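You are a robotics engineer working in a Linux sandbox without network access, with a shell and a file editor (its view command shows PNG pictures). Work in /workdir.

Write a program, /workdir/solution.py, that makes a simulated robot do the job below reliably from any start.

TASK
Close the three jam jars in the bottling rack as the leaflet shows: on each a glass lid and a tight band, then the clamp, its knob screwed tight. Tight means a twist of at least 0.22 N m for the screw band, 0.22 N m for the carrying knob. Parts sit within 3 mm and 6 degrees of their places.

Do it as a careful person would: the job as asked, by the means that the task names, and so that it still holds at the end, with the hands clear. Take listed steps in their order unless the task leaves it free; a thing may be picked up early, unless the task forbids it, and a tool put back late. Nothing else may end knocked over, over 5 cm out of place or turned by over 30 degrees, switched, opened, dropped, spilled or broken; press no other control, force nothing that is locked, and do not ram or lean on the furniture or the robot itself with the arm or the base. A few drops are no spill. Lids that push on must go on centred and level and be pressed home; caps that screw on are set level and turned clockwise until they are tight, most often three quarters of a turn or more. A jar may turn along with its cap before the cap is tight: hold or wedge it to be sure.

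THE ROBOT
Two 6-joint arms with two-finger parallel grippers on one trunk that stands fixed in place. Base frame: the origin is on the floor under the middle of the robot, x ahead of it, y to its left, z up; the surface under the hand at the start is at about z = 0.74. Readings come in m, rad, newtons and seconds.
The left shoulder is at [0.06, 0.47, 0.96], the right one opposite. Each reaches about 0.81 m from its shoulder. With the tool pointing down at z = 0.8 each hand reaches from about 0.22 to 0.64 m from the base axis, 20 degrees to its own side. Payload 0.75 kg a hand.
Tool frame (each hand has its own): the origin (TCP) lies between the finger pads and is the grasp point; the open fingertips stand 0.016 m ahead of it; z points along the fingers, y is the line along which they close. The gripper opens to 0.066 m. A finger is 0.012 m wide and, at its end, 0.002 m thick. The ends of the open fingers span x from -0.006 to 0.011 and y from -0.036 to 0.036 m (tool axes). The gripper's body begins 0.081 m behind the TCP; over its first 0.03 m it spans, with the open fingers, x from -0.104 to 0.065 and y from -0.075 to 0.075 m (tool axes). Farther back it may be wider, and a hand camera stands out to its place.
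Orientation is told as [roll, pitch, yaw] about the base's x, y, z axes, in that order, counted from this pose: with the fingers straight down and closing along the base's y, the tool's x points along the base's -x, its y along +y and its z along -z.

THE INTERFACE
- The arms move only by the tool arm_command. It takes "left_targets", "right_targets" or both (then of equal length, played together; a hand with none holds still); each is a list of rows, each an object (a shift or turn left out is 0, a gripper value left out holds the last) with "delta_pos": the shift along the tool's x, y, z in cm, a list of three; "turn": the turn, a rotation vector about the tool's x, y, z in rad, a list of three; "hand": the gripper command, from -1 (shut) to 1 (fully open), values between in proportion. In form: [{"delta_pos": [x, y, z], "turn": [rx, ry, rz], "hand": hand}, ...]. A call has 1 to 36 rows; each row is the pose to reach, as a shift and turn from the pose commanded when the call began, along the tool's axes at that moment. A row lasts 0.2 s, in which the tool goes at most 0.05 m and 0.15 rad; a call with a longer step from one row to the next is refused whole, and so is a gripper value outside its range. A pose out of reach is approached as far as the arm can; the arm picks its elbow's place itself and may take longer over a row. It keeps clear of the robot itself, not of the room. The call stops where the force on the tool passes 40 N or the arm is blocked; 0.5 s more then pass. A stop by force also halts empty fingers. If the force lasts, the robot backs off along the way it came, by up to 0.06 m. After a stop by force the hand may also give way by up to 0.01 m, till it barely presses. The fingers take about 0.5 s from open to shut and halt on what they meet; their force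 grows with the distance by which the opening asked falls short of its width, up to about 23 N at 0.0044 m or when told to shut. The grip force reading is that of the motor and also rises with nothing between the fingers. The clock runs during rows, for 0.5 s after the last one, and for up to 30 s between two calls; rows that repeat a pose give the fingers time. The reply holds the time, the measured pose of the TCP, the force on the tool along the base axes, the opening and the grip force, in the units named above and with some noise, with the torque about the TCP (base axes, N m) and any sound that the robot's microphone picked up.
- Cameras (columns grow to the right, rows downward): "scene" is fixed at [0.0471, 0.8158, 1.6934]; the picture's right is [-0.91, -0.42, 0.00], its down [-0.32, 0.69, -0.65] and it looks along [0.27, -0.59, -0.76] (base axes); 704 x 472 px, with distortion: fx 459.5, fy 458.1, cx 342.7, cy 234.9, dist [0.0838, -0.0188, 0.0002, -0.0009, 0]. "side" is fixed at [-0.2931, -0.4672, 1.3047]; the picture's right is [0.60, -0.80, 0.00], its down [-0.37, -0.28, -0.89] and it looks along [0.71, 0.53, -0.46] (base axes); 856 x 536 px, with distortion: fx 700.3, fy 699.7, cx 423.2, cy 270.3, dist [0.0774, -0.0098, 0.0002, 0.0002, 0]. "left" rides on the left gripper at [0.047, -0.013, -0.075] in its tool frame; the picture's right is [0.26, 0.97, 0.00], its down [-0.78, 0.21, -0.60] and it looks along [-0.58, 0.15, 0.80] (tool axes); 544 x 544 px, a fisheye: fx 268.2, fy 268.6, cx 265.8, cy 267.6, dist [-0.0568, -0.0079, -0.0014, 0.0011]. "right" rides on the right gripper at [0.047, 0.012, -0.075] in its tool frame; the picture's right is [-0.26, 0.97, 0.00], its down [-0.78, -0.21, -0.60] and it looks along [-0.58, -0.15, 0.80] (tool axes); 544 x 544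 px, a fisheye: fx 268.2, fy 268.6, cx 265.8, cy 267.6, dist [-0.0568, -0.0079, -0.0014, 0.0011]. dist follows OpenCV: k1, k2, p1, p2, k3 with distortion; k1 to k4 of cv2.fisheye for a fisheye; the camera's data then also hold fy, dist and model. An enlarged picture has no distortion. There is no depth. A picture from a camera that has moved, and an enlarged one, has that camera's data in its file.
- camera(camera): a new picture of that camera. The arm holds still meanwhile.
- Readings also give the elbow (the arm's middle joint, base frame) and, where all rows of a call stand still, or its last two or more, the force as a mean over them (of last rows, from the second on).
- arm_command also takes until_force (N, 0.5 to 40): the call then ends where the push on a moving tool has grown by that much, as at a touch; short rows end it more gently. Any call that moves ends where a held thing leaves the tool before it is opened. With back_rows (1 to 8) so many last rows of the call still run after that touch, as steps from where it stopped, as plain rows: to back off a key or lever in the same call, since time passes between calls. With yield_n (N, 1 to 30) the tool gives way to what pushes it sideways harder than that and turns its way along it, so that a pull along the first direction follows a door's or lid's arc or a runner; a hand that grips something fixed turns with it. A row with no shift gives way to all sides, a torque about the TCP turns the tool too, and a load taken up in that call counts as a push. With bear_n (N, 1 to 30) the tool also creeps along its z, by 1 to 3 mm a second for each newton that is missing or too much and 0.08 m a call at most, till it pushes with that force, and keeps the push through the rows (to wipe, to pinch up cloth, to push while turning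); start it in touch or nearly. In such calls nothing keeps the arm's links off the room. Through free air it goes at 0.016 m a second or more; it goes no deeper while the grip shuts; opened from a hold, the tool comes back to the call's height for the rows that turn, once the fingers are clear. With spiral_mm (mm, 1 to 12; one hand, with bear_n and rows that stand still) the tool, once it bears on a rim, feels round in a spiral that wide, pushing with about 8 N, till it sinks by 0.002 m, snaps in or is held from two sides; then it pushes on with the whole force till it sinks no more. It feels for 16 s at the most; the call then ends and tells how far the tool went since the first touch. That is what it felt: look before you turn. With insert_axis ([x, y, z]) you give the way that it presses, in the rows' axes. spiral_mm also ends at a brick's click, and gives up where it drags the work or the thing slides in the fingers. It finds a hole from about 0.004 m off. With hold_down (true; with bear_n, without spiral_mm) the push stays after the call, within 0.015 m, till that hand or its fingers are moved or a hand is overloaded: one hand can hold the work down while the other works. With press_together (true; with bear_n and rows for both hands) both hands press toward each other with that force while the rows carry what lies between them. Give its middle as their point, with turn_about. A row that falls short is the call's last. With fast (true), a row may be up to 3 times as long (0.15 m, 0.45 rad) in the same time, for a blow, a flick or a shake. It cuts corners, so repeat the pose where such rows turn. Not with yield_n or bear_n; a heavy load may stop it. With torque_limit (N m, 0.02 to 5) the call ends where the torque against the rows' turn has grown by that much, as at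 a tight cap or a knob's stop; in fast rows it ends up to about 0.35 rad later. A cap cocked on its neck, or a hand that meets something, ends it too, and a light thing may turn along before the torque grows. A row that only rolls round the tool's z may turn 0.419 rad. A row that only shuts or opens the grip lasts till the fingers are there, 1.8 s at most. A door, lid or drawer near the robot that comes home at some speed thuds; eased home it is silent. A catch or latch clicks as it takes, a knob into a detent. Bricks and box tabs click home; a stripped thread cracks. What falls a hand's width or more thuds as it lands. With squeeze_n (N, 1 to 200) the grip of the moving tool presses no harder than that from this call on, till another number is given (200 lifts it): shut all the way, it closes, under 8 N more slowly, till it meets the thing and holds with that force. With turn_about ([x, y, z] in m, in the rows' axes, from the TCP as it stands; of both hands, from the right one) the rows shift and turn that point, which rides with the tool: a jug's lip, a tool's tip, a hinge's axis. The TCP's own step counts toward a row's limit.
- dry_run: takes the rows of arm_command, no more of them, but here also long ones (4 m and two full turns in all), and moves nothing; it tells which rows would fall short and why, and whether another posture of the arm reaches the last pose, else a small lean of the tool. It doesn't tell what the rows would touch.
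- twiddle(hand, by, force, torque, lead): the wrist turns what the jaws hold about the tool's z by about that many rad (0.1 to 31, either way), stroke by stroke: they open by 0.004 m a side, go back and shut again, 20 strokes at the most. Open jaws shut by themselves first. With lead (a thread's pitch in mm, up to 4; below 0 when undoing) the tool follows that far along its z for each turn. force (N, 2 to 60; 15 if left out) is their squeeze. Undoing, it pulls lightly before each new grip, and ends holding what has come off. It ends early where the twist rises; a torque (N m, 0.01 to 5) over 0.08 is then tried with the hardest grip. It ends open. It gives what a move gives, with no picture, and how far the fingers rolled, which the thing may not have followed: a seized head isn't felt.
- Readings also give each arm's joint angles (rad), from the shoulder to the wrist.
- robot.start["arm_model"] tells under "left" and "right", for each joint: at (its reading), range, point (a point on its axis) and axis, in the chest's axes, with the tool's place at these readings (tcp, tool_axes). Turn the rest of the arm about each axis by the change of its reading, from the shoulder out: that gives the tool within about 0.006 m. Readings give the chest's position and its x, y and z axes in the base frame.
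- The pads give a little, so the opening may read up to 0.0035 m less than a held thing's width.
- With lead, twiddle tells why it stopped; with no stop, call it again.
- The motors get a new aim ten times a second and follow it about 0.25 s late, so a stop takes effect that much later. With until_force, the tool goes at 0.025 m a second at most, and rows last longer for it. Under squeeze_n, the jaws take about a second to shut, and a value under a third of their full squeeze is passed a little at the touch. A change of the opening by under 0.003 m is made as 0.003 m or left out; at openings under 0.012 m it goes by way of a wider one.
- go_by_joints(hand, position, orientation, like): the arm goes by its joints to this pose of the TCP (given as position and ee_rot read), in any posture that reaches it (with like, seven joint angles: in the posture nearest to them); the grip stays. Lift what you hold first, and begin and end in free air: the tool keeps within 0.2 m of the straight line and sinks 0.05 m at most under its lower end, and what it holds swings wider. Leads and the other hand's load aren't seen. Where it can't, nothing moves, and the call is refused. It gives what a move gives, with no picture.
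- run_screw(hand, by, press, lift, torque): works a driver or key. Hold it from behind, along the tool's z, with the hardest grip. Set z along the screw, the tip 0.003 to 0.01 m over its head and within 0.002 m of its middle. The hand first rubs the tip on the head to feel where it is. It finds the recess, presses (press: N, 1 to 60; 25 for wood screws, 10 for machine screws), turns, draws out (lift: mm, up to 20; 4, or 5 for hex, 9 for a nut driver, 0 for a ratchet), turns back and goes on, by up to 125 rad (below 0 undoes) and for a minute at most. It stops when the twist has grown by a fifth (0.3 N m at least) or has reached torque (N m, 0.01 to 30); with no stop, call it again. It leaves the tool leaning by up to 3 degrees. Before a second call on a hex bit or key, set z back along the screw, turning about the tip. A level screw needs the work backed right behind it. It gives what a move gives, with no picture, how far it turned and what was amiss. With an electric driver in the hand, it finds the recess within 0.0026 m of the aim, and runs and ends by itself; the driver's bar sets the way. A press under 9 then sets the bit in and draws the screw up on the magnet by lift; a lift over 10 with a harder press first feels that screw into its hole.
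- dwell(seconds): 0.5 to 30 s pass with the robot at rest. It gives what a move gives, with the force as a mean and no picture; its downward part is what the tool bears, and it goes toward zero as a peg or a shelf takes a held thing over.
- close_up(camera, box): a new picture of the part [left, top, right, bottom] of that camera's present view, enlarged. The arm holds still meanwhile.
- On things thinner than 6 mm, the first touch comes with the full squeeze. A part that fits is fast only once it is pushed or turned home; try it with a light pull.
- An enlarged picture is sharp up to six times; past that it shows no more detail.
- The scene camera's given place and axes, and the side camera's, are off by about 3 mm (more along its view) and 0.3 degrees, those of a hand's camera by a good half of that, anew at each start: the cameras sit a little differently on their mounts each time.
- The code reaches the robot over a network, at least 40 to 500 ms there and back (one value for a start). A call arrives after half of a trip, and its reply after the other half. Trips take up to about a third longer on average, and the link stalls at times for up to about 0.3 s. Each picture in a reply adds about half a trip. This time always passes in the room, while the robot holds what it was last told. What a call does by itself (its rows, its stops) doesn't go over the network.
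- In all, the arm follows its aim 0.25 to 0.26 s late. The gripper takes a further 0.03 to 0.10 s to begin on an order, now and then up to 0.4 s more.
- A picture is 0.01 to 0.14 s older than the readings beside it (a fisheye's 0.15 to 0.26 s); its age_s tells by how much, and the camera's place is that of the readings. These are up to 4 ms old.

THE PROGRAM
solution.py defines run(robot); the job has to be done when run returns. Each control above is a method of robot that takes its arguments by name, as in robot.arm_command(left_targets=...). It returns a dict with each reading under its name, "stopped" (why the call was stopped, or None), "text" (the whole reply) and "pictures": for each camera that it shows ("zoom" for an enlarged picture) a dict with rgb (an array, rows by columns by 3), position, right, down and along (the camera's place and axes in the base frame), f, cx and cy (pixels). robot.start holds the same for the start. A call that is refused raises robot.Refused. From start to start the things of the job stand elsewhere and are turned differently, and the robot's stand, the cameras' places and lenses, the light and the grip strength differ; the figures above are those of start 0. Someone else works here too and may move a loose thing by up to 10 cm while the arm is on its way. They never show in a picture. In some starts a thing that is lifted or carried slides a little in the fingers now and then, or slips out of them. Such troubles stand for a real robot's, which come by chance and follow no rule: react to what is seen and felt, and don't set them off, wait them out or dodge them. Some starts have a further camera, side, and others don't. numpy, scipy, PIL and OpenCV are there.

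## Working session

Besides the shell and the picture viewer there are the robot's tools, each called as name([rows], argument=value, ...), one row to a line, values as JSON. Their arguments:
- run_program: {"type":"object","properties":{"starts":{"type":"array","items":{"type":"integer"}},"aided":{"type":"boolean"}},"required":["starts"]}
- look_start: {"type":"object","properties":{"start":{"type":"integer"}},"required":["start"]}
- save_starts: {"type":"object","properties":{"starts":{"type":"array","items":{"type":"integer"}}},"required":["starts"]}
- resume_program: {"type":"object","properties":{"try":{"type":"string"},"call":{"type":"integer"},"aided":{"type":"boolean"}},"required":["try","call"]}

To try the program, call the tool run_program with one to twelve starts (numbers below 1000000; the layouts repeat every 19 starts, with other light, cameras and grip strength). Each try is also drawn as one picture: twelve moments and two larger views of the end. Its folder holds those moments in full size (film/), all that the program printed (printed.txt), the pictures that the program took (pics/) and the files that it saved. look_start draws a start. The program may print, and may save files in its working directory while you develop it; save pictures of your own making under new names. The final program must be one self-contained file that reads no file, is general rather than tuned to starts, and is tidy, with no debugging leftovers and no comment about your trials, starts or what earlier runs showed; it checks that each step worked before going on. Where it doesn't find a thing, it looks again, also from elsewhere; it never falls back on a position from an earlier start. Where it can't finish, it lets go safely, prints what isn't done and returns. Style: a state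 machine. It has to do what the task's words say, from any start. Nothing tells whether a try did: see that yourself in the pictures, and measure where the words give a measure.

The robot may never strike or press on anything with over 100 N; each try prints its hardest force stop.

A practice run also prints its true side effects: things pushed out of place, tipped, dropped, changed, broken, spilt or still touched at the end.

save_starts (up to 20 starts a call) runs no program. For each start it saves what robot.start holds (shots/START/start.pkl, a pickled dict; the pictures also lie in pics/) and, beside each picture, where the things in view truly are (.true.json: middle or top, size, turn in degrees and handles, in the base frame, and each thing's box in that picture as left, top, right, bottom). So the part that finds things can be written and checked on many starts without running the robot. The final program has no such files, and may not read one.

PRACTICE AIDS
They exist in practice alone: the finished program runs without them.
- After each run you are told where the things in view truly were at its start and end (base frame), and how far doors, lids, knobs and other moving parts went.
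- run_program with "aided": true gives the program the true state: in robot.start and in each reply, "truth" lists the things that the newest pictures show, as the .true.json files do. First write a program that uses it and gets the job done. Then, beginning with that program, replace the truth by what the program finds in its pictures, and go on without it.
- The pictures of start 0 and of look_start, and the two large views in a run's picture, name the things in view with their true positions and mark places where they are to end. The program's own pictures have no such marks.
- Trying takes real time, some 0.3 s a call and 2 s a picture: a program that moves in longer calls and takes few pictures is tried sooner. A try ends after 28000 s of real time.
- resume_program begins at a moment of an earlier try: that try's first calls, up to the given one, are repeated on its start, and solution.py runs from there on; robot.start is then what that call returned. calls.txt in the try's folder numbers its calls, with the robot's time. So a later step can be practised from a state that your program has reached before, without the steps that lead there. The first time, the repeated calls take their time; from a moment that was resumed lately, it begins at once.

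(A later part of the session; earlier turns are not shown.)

run_program(starts=[472,473,474,475,476,477,478,123456,234567,345678,456789,567890], aided=false)

```text
start 472: the program ran to its end; ended at 1587 s after 744 calls; force stops 1, the hardest at 40 N; side effects: none; picture: runs/030_start472/film.png
truly, at the start (base frame, m): plum jam jar middle [0.342, 0.281, 0.777], turned 76.0 degrees; glass lid middle [0.352, 0.115, 0.747], turned 68.0 degrees; plum jam jar middle [0.626, 0.188, 0.789], turned -103.0 degrees; glass lid middle [0.416, 0.318, 0.755], turned 178.0 degrees; plum jam jar middle [0.444, 0.226, 0.789], turned 87.0 degrees; glass lid middle [0.61, 0.321, 0.754], turned -8.0 degrees; three-armed clamp middle [0.636, -0.265, 0.76], turned -81.0 degrees; screw band middle [0.473, -0.145, 0.762], turned -164.0 degrees; screw band middle [0.35, -0.251, 0.75], turned -131.0 degrees; screw band middle [0.451, -0.259, 0.762], turned -58.0 degrees; carrying knob middle [0.355, -0.182, 0.757], turned 88.0 degrees; bottling rack middle [0.495, 0.0, 0.814], turned -90.0 degrees; preserving board middle [0.535, 0.0, 0.746], turned -90.0 degrees
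truly, at the end (base frame, m): plum jam jar middle [0.465, 0.054, 0.799], turned 147.0 degrees; glass lid middle [0.464, 0.053, 0.837], turned 13.0 degrees; plum jam jar middle [0.464, -0.054, 0.799], turned -153.0 degrees; glass lid middle [0.558, 0.0, 0.837], turned 68.0 degrees; plum jam jar middle [0.557, 0.0, 0.799], turned 147.0 degrees; glass lid middle [0.465, -0.054, 0.837], turned -118.0 degrees; three-armed clamp middle [0.489, 0.013, 0.856], turned 30.0 degrees; screw band middle [0.557, 0.0, 0.836], turned -73.0 degrees; screw band middle [0.465, 0.054, 0.836], turned 90.0 degrees; screw band middle [0.464, -0.054, 0.836], turned 54.0 degrees; carrying knob middle [0.495, 0.0, 0.881], turned 136.0 degrees
the jars are closed and clamped

start 473: the program ran to its end; ended at 1387 s after 684 calls; force stops 1, the hardest at 40 N; side effects: none; picture: runs/030_start473/film.png
truly, at the start (base frame, m): plum jam jar middle [0.356, 0.357, 0.777], turned -144.0 degrees; glass lid middle [0.452, 0.427, 0.75], turned 107.0 degrees; plum jam jar middle [0.681, 0.226, 0.789], turned 90.0 degrees; glass lid middle [0.441, 0.302, 0.759], turned -88.0 degrees; plum jam jar middle [0.622, 0.355, 0.789], turned -33.0 degrees; glass lid middle [0.53, 0.268, 0.759], turned -45.0 degrees; three-armed clamp middle [0.618, -0.1, 0.76], turned -90.0 degrees; screw band middle [0.358, -0.194, 0.75], turned -71.0 degrees; screw band middle [0.491, -0.197, 0.762], turned 82.0 degrees; screw band middle [0.355, -0.101, 0.75], turned 7.0 degrees; carrying knob middle [0.471, -0.119, 0.769], turned -40.0 degrees; bottling rack middle [0.495, 0.1, 0.814], turned -90.0 degrees; preserving board middle [0.535, 0.1, 0.746], turned -90.0 degrees
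truly, at the end (base frame, m): plum jam jar middle [0.465, 0.153, 0.799], turned -92.0 degrees; glass lid middle [0.464, 0.045, 0.837], turned -8.0 degrees; plum jam jar middle [0.464, 0.046, 0.799], turned 147.0 degrees; glass lid middle [0.465, 0.152, 0.837], turned -129.0 degrees; plum jam jar middle [0.558, 0.099, 0.799], turned -33.0 degrees; glass lid middle [0.557, 0.1, 0.837], turned -117.0 degrees; three-armed clamp middle [0.488, 0.112, 0.856], turned 29.0 degrees; screw band middle [0.464, 0.046, 0.836], turned 149.0 degrees; screw band middle [0.465, 0.153, 0.836], turned 179.0 degrees; screw band middle [0.558, 0.099, 0.836], turned 173.0 degrees; carrying knob middle [0.496, 0.099, 0.881], turned 50.0 degrees
truly, parts that move: linen top drawer slides from 0 (shut) to 230 (open) mm: 0 at the start, 0 to 0 on the way, 0 at the end
the jars are closed and clamped

start 474: the program ran to its end; ended at 1684 s after 795 calls; force stops 1, the hardest at 40 N; side effects: none; picture: runs/030_start474/film.png
truly, at the start (base frame, m): plum jam jar middle [0.355, 0.236, 0.777], turned -87.0 degrees; glass lid middle [0.693, 0.249, 0.755], turned -144.0 degrees; plum jam jar middle [0.661, 0.149, 0.789], turned -105.0 degrees; glass lid middle [0.36, 0.095, 0.747], turned -21.0 degrees; plum jam jar middle [0.445, 0.244, 0.789], turned -81.0 degrees; glass lid middle [0.54, 0.163, 0.759], turned -6.0 degrees; three-armed clamp middle [0.618, -0.25, 0.76], turned -90.0 degrees; screw band middle [0.43, -0.21, 0.762], turned -90.0 degrees; screw band middle [0.5, -0.24, 0.762], turned -178.0 degrees; screw band middle [0.396, -0.366, 0.757], turned 98.0 degrees; carrying knob middle [0.508, -0.306, 0.769], turned -19.0 degrees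; bottling rack middle [0.495, -0.05, 0.814], turned -90.0 degrees; preserving board middle [0.535, -0.05, 0.746], turned -90.0 degrees
truly, at the end (base frame, m): plum jam jar middle [0.464, 0.004, 0.799], turned -33.0 degrees; glass lid middle [0.464, -0.104, 0.837], turned -148.0 degrees; plum jam jar middle [0.464, -0.104, 0.799], turned 147.0 degrees; glass lid middle [0.557, -0.05, 0.837], turned -16.0 degrees; plum jam jar middle [0.557, -0.05, 0.799], turned 147.0 degrees; glass lid middle [0.464, 0.003, 0.837], turned -44.0 degrees; three-armed clamp middle [0.511, -0.05, 0.856], turned -91.0 degrees; screw band middle [0.464, 0.004, 0.836], turned 70.0 degrees; screw band middle [0.557, -0.05, 0.836], turned 47.0 degrees; screw band middle [0.464, -0.104, 0.836], turned 50.0 degrees; carrying knob middle [0.495, -0.05, 0.881], turned 1.0 degrees
truly, parts that move: linen top drawer slides from 0 (shut) to 230 (open) mm: 0 at the start, 0 to 0 on the way, 0 at the end
grasp: the fingers do not get down to the lid
the jars are closed and clamped

start 475: the program ran to its end; ended at 1469 s after 803 calls; force stops 10, the hardest at 40 N; side effects: none; picture: runs/030_start475/film.png
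truly, at the start (base frame, m): plum jam jar middle [0.352, 0.191, 0.782], turned 23.0 degrees; glass lid middle [0.693, 0.294, 0.755], turned 69.0 degrees; plum jam jar middle [0.644, 0.095, 0.789], turned 172.0 degrees; glass lid middle [0.537, 0.152, 0.759], turned 76.0 degrees; plum jam jar middle [0.503, 0.268, 0.789], turned 141.0 degrees; glass lid middle [0.377, 0.277, 0.755], turned -9.0 degrees; three-armed clamp middle [0.66, -0.244, 0.76], turned 87.0 degrees; screw band middle [0.438, -0.224, 0.762], turned 98.0 degrees; screw band middle [0.346, -0.278, 0.75], turned 73.0 degrees; screw band middle [0.526, -0.169, 0.762], turned 136.0 degrees; carrying knob middle [0.357, -0.171, 0.757], turned -166.0 degrees; bottling rack middle [0.495, 0.0, 0.814], turned -90.0 degrees; preserving board middle [0.535, 0.0, 0.746], turned -90.0 degrees
truly, at the end (base frame, m): plum jam jar middle [0.557, -0.001, 0.799], turned 147.0 degrees; glass lid middle [0.464, 0.054, 0.837], turned 98.0 degrees; plum jam jar middle [0.465, 0.053, 0.799], turned -152.0 degrees; glass lid middle [0.557, -0.001, 0.837], turned 150.0 degrees; plum jam jar middle [0.464, -0.054, 0.799], turned 87.0 degrees; glass lid middle [0.464, -0.054, 0.837], turned 153.0 degrees; three-armed clamp middle [0.487, -0.012, 0.856], turned 148.0 degrees; screw band middle [0.464, -0.054, 0.836], turned -141.0 degrees; screw band middle [0.465, 0.053, 0.836], turned -82.0 degrees; screw band middle [0.557, -0.001, 0.836], turned -110.0 degrees; carrying knob middle [0.495, 0.0, 0.881], turned 180.0 degrees
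carry: the knob has turned in the fingers
the jars are closed and clamped

start 476: the program ran to its end; ended at 1505 s after 775 calls; force stops 0; side effects: none; picture: runs/030_start476/film.png
truly, at the start (base frame, m): plum jam jar middle [0.459, 0.258, 0.789], turned -129.0 degrees; glass lid middle [0.359, 0.154, 0.747], turned 55.0 degrees; plum jam jar middle [0.62, 0.165, 0.789], turned -90.0 degrees; glass lid middle [0.635, 0.327, 0.75], turned -147.0 degrees; plum jam jar middle [0.549, 0.252, 0.789], turned 135.0 degrees; glass lid middle [0.355, 0.296, 0.747], turned -129.0 degrees; three-armed clamp middle [0.618, -0.2, 0.76], turned -90.0 degrees; screw band middle [0.449, -0.151, 0.762], turned 9.0 degrees; screw band middle [0.333, -0.17, 0.75], turned -161.0 degrees; screw band middle [0.458, -0.319, 0.759], turned 16.0 degrees; carrying knob middle [0.371, -0.262, 0.757], turned 141.0 degrees; bottling rack middle [0.495, 0.0, 0.814], turned -90.0 degrees; preserving board middle [0.535, 0.0, 0.746], turned -90.0 degrees
truly, at the end (base frame, m): plum jam jar middle [0.464, 0.053, 0.799], turned -93.0 degrees; glass lid middle [0.556, 0.0, 0.837], turned 42.0 degrees; plum jam jar middle [0.557, -0.001, 0.799], turned -33.0 degrees; glass lid middle [0.463, 0.054, 0.837], turned 119.0 degrees; plum jam jar middle [0.463, -0.054, 0.799], turned 87.0 degrees; glass lid middle [0.463, -0.054, 0.837], turned -147.0 degrees; three-armed clamp middle [0.509, -0.001, 0.856], turned -91.0 degrees; screw band middle [0.463, -0.054, 0.836], turned 131.0 degrees; screw band middle [0.464, 0.053, 0.836], turned 20.0 degrees; screw band middle [0.557, -0.001, 0.836], turned -101.0 degrees; carrying knob middle [0.495, -0.001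, 0.881], turned -175.0 degrees
inspect: the clamp sits badly
the jars are closed and clamped

start 477: the program ran to its end; ended at 1347 s after 668 calls; force stops 2, the hardest at 40 N; side effects: none; picture: runs/030_start477/film.png
truly, at the start (base frame, m): plum jam jar middle [0.71, 0.203, 0.783], turned -14.0 degrees; glass lid middle [0.375, 0.28, 0.754], turned -169.0 degrees; plum jam jar middle [0.601, 0.279, 0.789], turned 158.0 degrees; glass lid middle [0.458, 0.239, 0.759], turned -12.0 degrees; plum jam jar middle [0.436, 0.398, 0.789], turned 2.0 degrees; glass lid middle [0.336, 0.374, 0.747], turned 125.0 degrees; three-armed clamp middle [0.618, -0.1, 0.76], turned -90.0 degrees; screw band middle [0.331, -0.052, 0.75], turned -134.0 degrees; screw band middle [0.332, -0.148, 0.75], turned 48.0 degrees; screw band middle [0.483, -0.125, 0.762], turned 76.0 degrees; carrying knob middle [0.608, -0.208, 0.769], turned 104.0 degrees; bottling rack middle [0.495, 0.1, 0.814], turned -90.0 degrees; preserving board middle [0.535, 0.1, 0.746], turned -90.0 degrees
truly, at the end (base frame, m): plum jam jar middle [0.464, 0.046, 0.799], turned 28.0 degrees; glass lid middle [0.465, 0.046, 0.837], turned 24.0 degrees; plum jam jar middle [0.558, 0.099, 0.799], turned 147.0 degrees; glass lid middle [0.557, 0.1, 0.837], turned 35.0 degrees; plum jam jar middle [0.465, 0.153, 0.799], turned 27.0 degrees; glass lid middle [0.465, 0.152, 0.837], turned -172.0 degrees; three-armed clamp middle [0.488, 0.112, 0.856], turned 31.0 degrees; screw band middle [0.558, 0.099, 0.836], turned 53.0 degrees; screw band middle [0.465, 0.153, 0.836], turned -170.0 degrees; screw band middle [0.464, 0.046, 0.836], turned -167.0 degrees; carrying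 knob middle [0.496, 0.1, 0.881], turned -176.0 degrees
truly, parts that move: linen top drawer slides from 0 (shut) to 230 (open) mm: 0 at the start, 0 to 0 on the way, 0 at the end; linen second drawer slides from 0 (shut) to 230 (open) mm: 0 at the start, 0 to 0 on the way, 0 at the end
the jars are closed and clamped

start 478: the program ran to its end; ended at 1400 s after 752 calls; force stops 9, the hardest at 40 N; side effects: none; picture: runs/030_start478/film.png
truly, at the start (base frame, m): plum jam jar middle [0.713, 0.373, 0.782], turned 108.0 degrees; glass lid middle [0.622, 0.294, 0.759], turned -21.0 degrees; plum jam jar middle [0.681, 0.221, 0.789], turned 108.0 degrees; glass lid middle [0.338, 0.373, 0.747], turned -22.0 degrees; plum jam jar middle [0.626, 0.405, 0.789], turned -173.0 degrees; glass lid middle [0.427, 0.406, 0.759], turned 164.0 degrees; three-armed clamp middle [0.618, -0.1, 0.76], turned -90.0 degrees; screw band middle [0.347, -0.078, 0.75], turned 98.0 degrees; screw band middle [0.383, -0.201, 0.757], turned 170.0 degrees; screw band middle [0.515, -0.165, 0.762], turned -90.0 degrees; carrying knob middle [0.48, -0.036, 0.769], turned 5.0 degrees; bottling rack middle [0.495, 0.1, 0.814], turned -90.0 degrees; preserving board middle [0.535, 0.1, 0.746], turned -90.0 degrees; pointed tree half middle [0.39, -0.168, 0.579], turned -90.0 degrees
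truly, at the end (base frame, m): plum jam jar middle [0.465, 0.046, 0.799], turned 147.0 degrees; glass lid middle [0.558, 0.098, 0.837], turned -48.0 degrees; plum jam jar middle [0.465, 0.153, 0.799], turned 27.0 degrees; glass lid middle [0.465, 0.046, 0.837], turned -151.0 degrees; plum jam jar middle [0.558, 0.099, 0.799], turned 147.0 degrees; glass lid middle [0.464, 0.153, 0.837], turned 178.0 degrees; three-armed clamp middle [0.488, 0.111, 0.856], turned 30.0 degrees; screw band middle [0.558, 0.099, 0.836], turned -111.0 degrees; screw band middle [0.465, 0.046, 0.836], turned 139.0 degrees; screw band middle [0.465, 0.153, 0.836], turned 90.0 degrees; carrying knob middle [0.496, 0.099, 0.881], turned 4.0 degrees
truly, parts that move: linen top drawer slides from 0 (shut) to 230 (open) mm: 0 at the start, 0 to 0 on the way, 0 at the end
the jars are closed and clamped

start 123456: the program ran to its end; ended at 1509 s after 716 calls; force stops 1, the hardest at 40 N; side effects: none; picture: runs/030_start123456/film.png
truly, at the start (base frame, m): plum jam jar middle [0.4, 0.244, 0.789], turned 93.0 degrees; glass lid middle [0.455, 0.421, 0.753], turned 1.0 degrees; plum jam jar middle [0.343, 0.361, 0.777], turned 165.0 degrees; glass lid middle [0.457, 0.315, 0.759], turned 53.0 degrees; plum jam jar middle [0.742, 0.224, 0.765], turned 21.0 degrees; glass lid middle [0.586, 0.265, 0.759], turned -110.0 degrees; three-armed clamp middle [0.64, -0.147, 0.76], turned 45.0 degrees; screw band middle [0.333, -0.08, 0.75], turned -107.0 degrees; screw band middle [0.369, -0.184, 0.757], turned 142.0 degrees; screw band middle [0.507, -0.148, 0.762], turned 112.0 degrees; carrying knob middle [0.428, -0.044, 0.769], turned -91.0 degrees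; bottling rack middle [0.495, 0.1, 0.814], turned -90.0 degrees; preserving board middle [0.535, 0.1, 0.746], turned -90.0 degrees; gingerbread wall middle [0.48, 0.345, 0.564], turned -90.0 degrees
truly, at the end (base frame, m): plum jam jar middle [0.557, 0.1, 0.799], turned 147.0 degrees; glass lid middle [0.465, 0.154, 0.837], turned -170.0 degrees; plum jam jar middle [0.464, 0.046, 0.799], turned 27.0 degrees; glass lid middle [0.464, 0.046, 0.837], turned 55.0 degrees; plum jam jar middle [0.464, 0.153, 0.799], turned -93.0 degrees; glass lid middle [0.558, 0.099, 0.837], turned 170.0 degrees; three-armed clamp middle [0.51, 0.1, 0.856], turned -90.0 degrees; screw band middle [0.557, 0.1, 0.836], turned 89.0 degrees; screw band middle [0.464, 0.153, 0.836], turned -90.0 degrees; screw band middle [0.464, 0.046, 0.836], turned -16.0 degrees; carrying knob middle [0.495, 0.1, 0.881], turned 145.0 degrees
truly, parts that move: linen top drawer slides from 0 (shut) to 230 (open) mm: 0 at the start, 0 to 0 on the way, 0 at the end; linen second drawer slides from 0 (shut) to 230 (open) mm: 0 at the start, 0 to 0 on the way, 0 at the end
approach: the lid is not where it was
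the jars are closed and clamped

start 234567: the program ran to its end; ended at 1432 s after 784 calls; force stops 14, the hardest at 40 N; side effects: none; picture: runs/030_start234567/film.png
truly, at the start (base frame, m): plum jam jar middle [0.68, 0.299, 0.789], turned 101.0 degrees; glass lid middle [0.615, 0.203, 0.759], turned 14.0 degrees; plum jam jar middle [0.644, -0.139, 0.789], turned -161.0 degrees; glass lid middle [0.368, 0.277, 0.75], turned 101.0 degrees; plum jam jar middle [0.585, 0.277, 0.789], turned -10.0 degrees; glass lid middle [0.517, 0.192, 0.759], turned -156.0 degrees; three-armed clamp middle [0.627, -0.263, 0.76], turned 5.0 degrees; screw band middle [0.47, -0.309, 0.762], turned 109.0 degrees; screw band middle [0.356, -0.163, 0.75], turned -54.0 degrees; screw band middle [0.392, -0.322, 0.757], turned 93.0 degrees; carrying knob middle [0.51, -0.23, 0.769], turned -39.0 degrees; bottling rack middle [0.495, 0.0, 0.814], turned -90.0 degrees; preserving board middle [0.535, 0.0, 0.746], turned -90.0 degrees
truly, at the end (base frame, m): plum jam jar middle [0.558, 0.0, 0.799], turned 87.0 degrees; glass lid middle [0.557, 0.001, 0.837], turned -16.0 degrees; plum jam jar middle [0.465, -0.053, 0.799], turned -92.0 degrees; glass lid middle [0.465, 0.054, 0.837], turned 81.0 degrees; plum jam jar middle [0.465, 0.054, 0.799], turned -33.0 degrees; glass lid middle [0.465, -0.053, 0.837], turned 171.0 degrees; three-armed clamp middle [0.489, -0.012, 0.856], turned 152.0 degrees; screw band middle [0.465, -0.053, 0.836], turned -67.0 degrees; screw band middle [0.558, 0.0, 0.836], turned 113.0 degrees; screw band middle [0.465, 0.054, 0.836], turned 108.0 degrees; carrying knob middle [0.496, 0.0, 0.881], turned -60.0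 degrees
truly, parts that move: linen top drawer slides from 0 (shut) to 230 (open) mm: 0 at the start, 0 to 0 on the way, 0 at the end
the jars are closed and clamped

start 345678: the program ran to its end; ended at 1455 s after 740 calls; force stops 18, the hardest at 40 N; side effects: none; picture: runs/030_start345678/film.png
truly, at the start (base frame, m): plum jam jar middle [0.52, 0.21, 0.789], turned -90.0 degrees; glass lid middle [0.399, -0.098, 0.759], turned 54.0 degrees; plum jam jar middle [0.649, 0.21, 0.789], turned 165.0 degrees; glass lid middle [0.368, 0.302, 0.75], turned 167.0 degrees; plum jam jar middle [0.636, 0.351, 0.789], turned -168.0 degrees; glass lid middle [0.437, 0.318, 0.759], turned 55.0 degrees; three-armed clamp middle [0.639, -0.189, 0.76], turned 108.0 degrees; screw band middle [0.332, -0.214, 0.75], turned 16.0 degrees; screw band middle [0.439, -0.251, 0.762], turned -165.0 degrees; screw band middle [0.515, -0.162, 0.762], turned 1.0 degrees; carrying knob middle [0.406, -0.17, 0.769], turned 98.0 degrees; bottling rack middle [0.495, 0.05, 0.814], turned -90.0 degrees; preserving board middle [0.535, 0.05, 0.746], turned -90.0 degrees
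truly, at the end (base frame, m): plum jam jar middle [0.464, 0.104, 0.799], turned -93.0 degrees; glass lid middle [0.463, -0.003, 0.837], turned -1.0 degrees; plum jam jar middle [0.464, -0.004, 0.799], turned -153.0 degrees; glass lid middle [0.465, 0.104, 0.837], turned 133.0 degrees; plum jam jar middle [0.557, 0.05, 0.799], turned 147.0 degrees; glass lid middle [0.556, 0.05, 0.837], turned 109.0 degrees; three-armed clamp middle [0.487, 0.038, 0.856], turned 148.0 degrees; screw band middle [0.464, -0.004, 0.836], turned -108.0 degrees; screw band middle [0.557, 0.05, 0.836], turned 113.0 degrees; screw band middle [0.464, 0.104, 0.836], turned -117.0 degrees; carrying knob middle [0.495, 0.05, 0.881], turned 136.0 degrees
truly, parts that move: linen top drawer slides from 0 (shut) to 230 (open) mm: 0 at the start, 0 to 0 on the way, 0 at the end; linen second drawer slides from 0 (shut) to 230 (open) mm: 0 at the start, 0 to 0 on the way, 0 at the end
the jars are closed and clamped

start 456789: the program ran to its end; ended at 1560 s after 758 calls; force stops 0; side effects: none; picture: runs/030_start456789/film.png
truly, at the start (base frame, m): plum jam jar middle [0.537, 0.249, 0.789], turned 126.0 degrees; glass lid middle [0.646, 0.092, 0.759], turned -88.0 degrees; plum jam jar middle [0.552, 0.091, 0.789], turned 96.0 degrees; glass lid middle [0.539, 0.162, 0.759], turned -87.0 degrees; plum jam jar middle [0.333, 0.146, 0.777], turned 66.0 degrees; glass lid middle [0.626, 0.205, 0.759], turned -77.0 degrees; three-armed clamp middle [0.618, -0.25, 0.76], turned -90.0 degrees; screw band middle [0.429, -0.247, 0.762], turned -95.0 degrees; screw band middle [0.33, -0.246, 0.75], turned -144.0 degrees; screw band middle [0.353, -0.328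, 0.75], turned -101.0 degrees; carrying knob middle [0.512, -0.29, 0.769], turned 149.0 degrees; bottling rack middle [0.495, -0.05, 0.814], turned -90.0 degrees; preserving board middle [0.535, -0.05, 0.746], turned -90.0 degrees
truly, at the end (base frame, m): plum jam jar middle [0.464, -0.104, 0.799], turned 27.0 degrees; glass lid middle [0.464, 0.003, 0.837], turned -70.0 degrees; plum jam jar middle [0.464, 0.003, 0.799], turned 87.0 degrees; glass lid middle [0.557, -0.051, 0.837], turned 27.0 degrees; plum jam jar middle [0.557, -0.05, 0.799], turned 28.0 degrees; glass lid middle [0.464, -0.105, 0.837], turned -156.0 degrees; three-armed clamp middle [0.509, -0.05, 0.856], turned -90.0 degrees; screw band middle [0.557, -0.05, 0.836], turned 118.0 degrees; screw band middle [0.464, -0.104, 0.836], turned 98.0 degrees; screw band middle [0.464, 0.003, 0.836], turned -115.0 degrees; carrying knob middle [0.495, -0.05, 0.881], turned -180.0 degrees
truly, parts that move: linen top drawer slides from 0 (shut) to 230 (open) mm: 0 at the start, 0 to 0 on the way, 0 at the end
the jars are closed and clamped

start 567890: the program ran to its end; ended at 1646 s after 877 calls; force stops 1, the hardest at 40 N; side effects: none; picture: runs/030_start567890/film.png
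truly, at the start (base frame, m): plum jam jar middle [0.355, 0.236, 0.777], turned -87.0 degrees; glass lid middle [0.693, 0.249, 0.755], turned -144.0 degrees; plum jam jar middle [0.661, 0.149, 0.789], turned -105.0 degrees; glass lid middle [0.36, 0.095, 0.747], turned -21.0 degrees; plum jam jar middle [0.445, 0.244, 0.789], turned -81.0 degrees; glass lid middle [0.54, 0.163, 0.759], turned -6.0 degrees; three-armed clamp middle [0.618, -0.25, 0.76], turned -90.0 degrees; screw band middle [0.43, -0.21, 0.762], turned -90.0 degrees; screw band middle [0.5, -0.24, 0.762], turned -178.0 degrees; screw band middle [0.396, -0.366, 0.757], turned 98.0 degrees; carrying knob middle [0.508, -0.306, 0.769], turned -19.0 degrees; bottling rack middle [0.495, -0.05, 0.814], turned -90.0 degrees; preserving board middle [0.535, -0.05, 0.746], turned -90.0 degrees
truly, at the end (base frame, m): plum jam jar middle [0.466, 0.004, 0.799], turned -92.0 degrees; glass lid middle [0.464, -0.104, 0.837], turned 149.0 degrees; plum jam jar middle [0.465, -0.103, 0.799], turned -152.0 degrees; glass lid middle [0.557, -0.05, 0.837], turned -23.0 degrees; plum jam jar middle [0.558, -0.05, 0.799], turned 147.0 degrees; glass lid middle [0.466, 0.004, 0.837], turned 37.0 degrees; three-armed clamp middle [0.512, -0.05, 0.856], turned -90.0 degrees; screw band middle [0.466, 0.004, 0.836], turned 69.0 degrees; screw band middle [0.558, -0.05, 0.836], turned 47.0 degrees; screw band middle [0.465, -0.103, 0.836], turned 70.0 degrees; carrying knob middle [0.496, -0.05, 0.881], turned -1.0 degrees
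lower: the jar does not go down on its seat
lower: the lid does not go down on its seat
lower: the lid does not go down on its seat
lower: the lid does not go down on its seat
the jars are closed and clamped
```

```bash
cd /workdir; cmp solution.py runs/030_start567890/solution.py && echo "final file = tested file"; ls STOP 2>/dev/null; for k in "not where|otherwise" "turned in" "does not go down" "sits badly" "do not get down" "slipped|not done"; do echo "$k: $(grep -lE "$k" runs/029*/printed.txt runs/030*/printed.txt | wc -l) tries"; done; python3 - <<'E'
import cv2,glob,numpy as np
ims=[cv2.resize(cv2.imread(f)[400:600,960:1270],(310,200)) for f in sorted(glob.glob('runs/029*/film.png')+glob.glob('runs/030*/film.png'))]
cv2.imwrite('tmp/ends.png',np.vstack([np.hstack(ims[i:i+4]) for i in range(0,24,4)]))
E
```

```text
final file = tested file
not where|otherwise: 7 tries
turned in: 4 tries
does not go down: 4 tries
sits badly: 2 tries
do not get down: 1 tries
slipped|not done: 0 tries
```

View /workdir/tmp/ends.png

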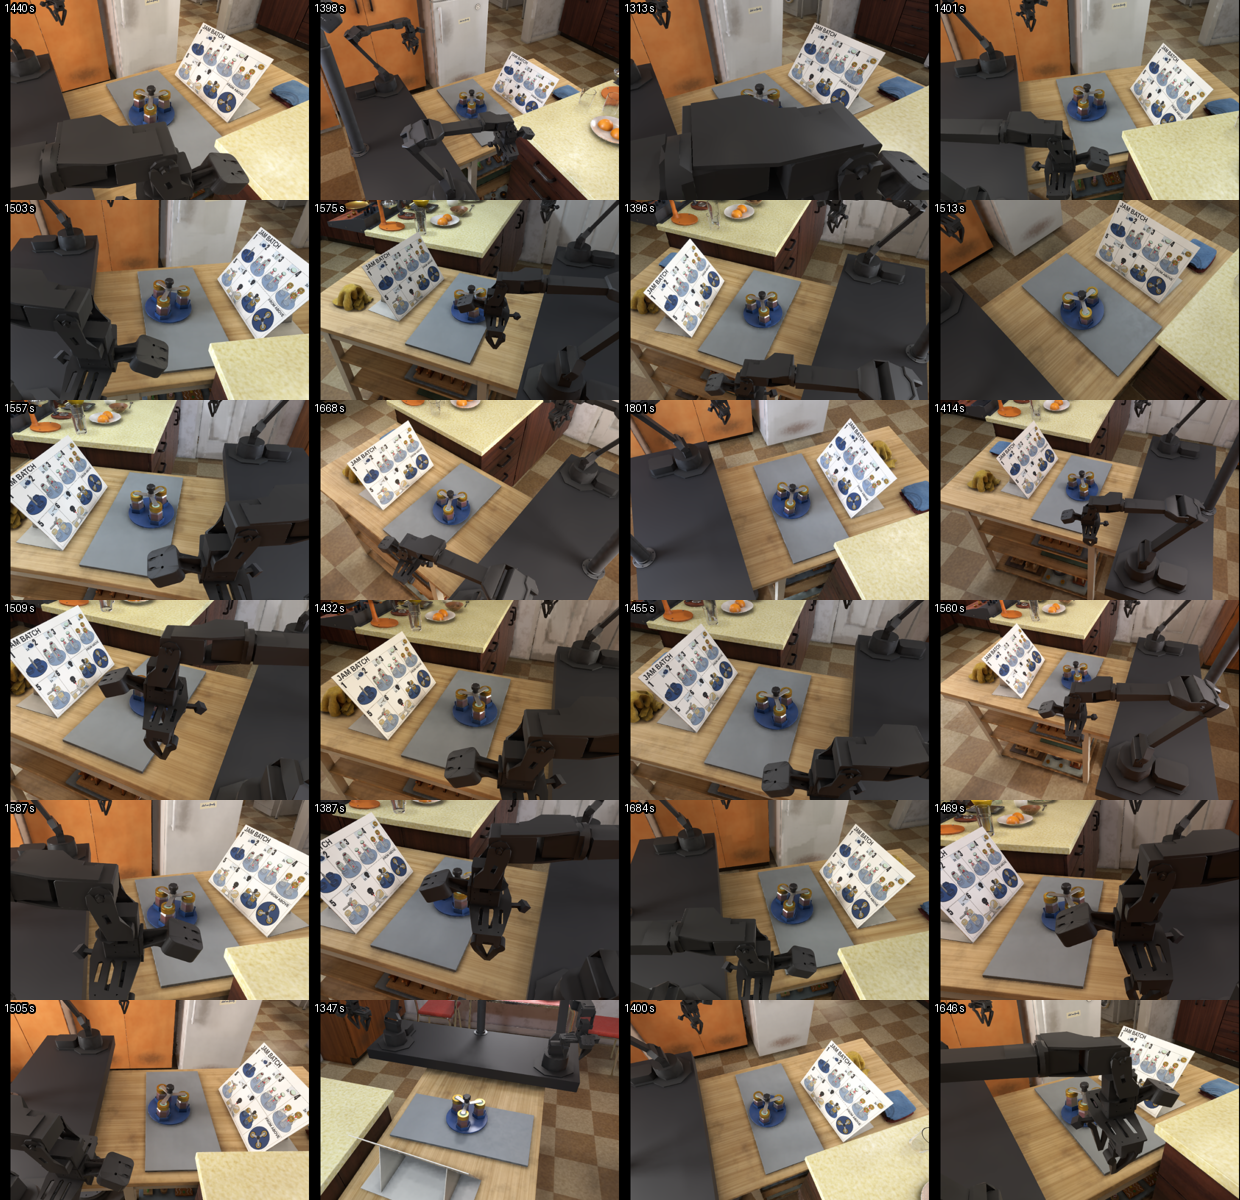

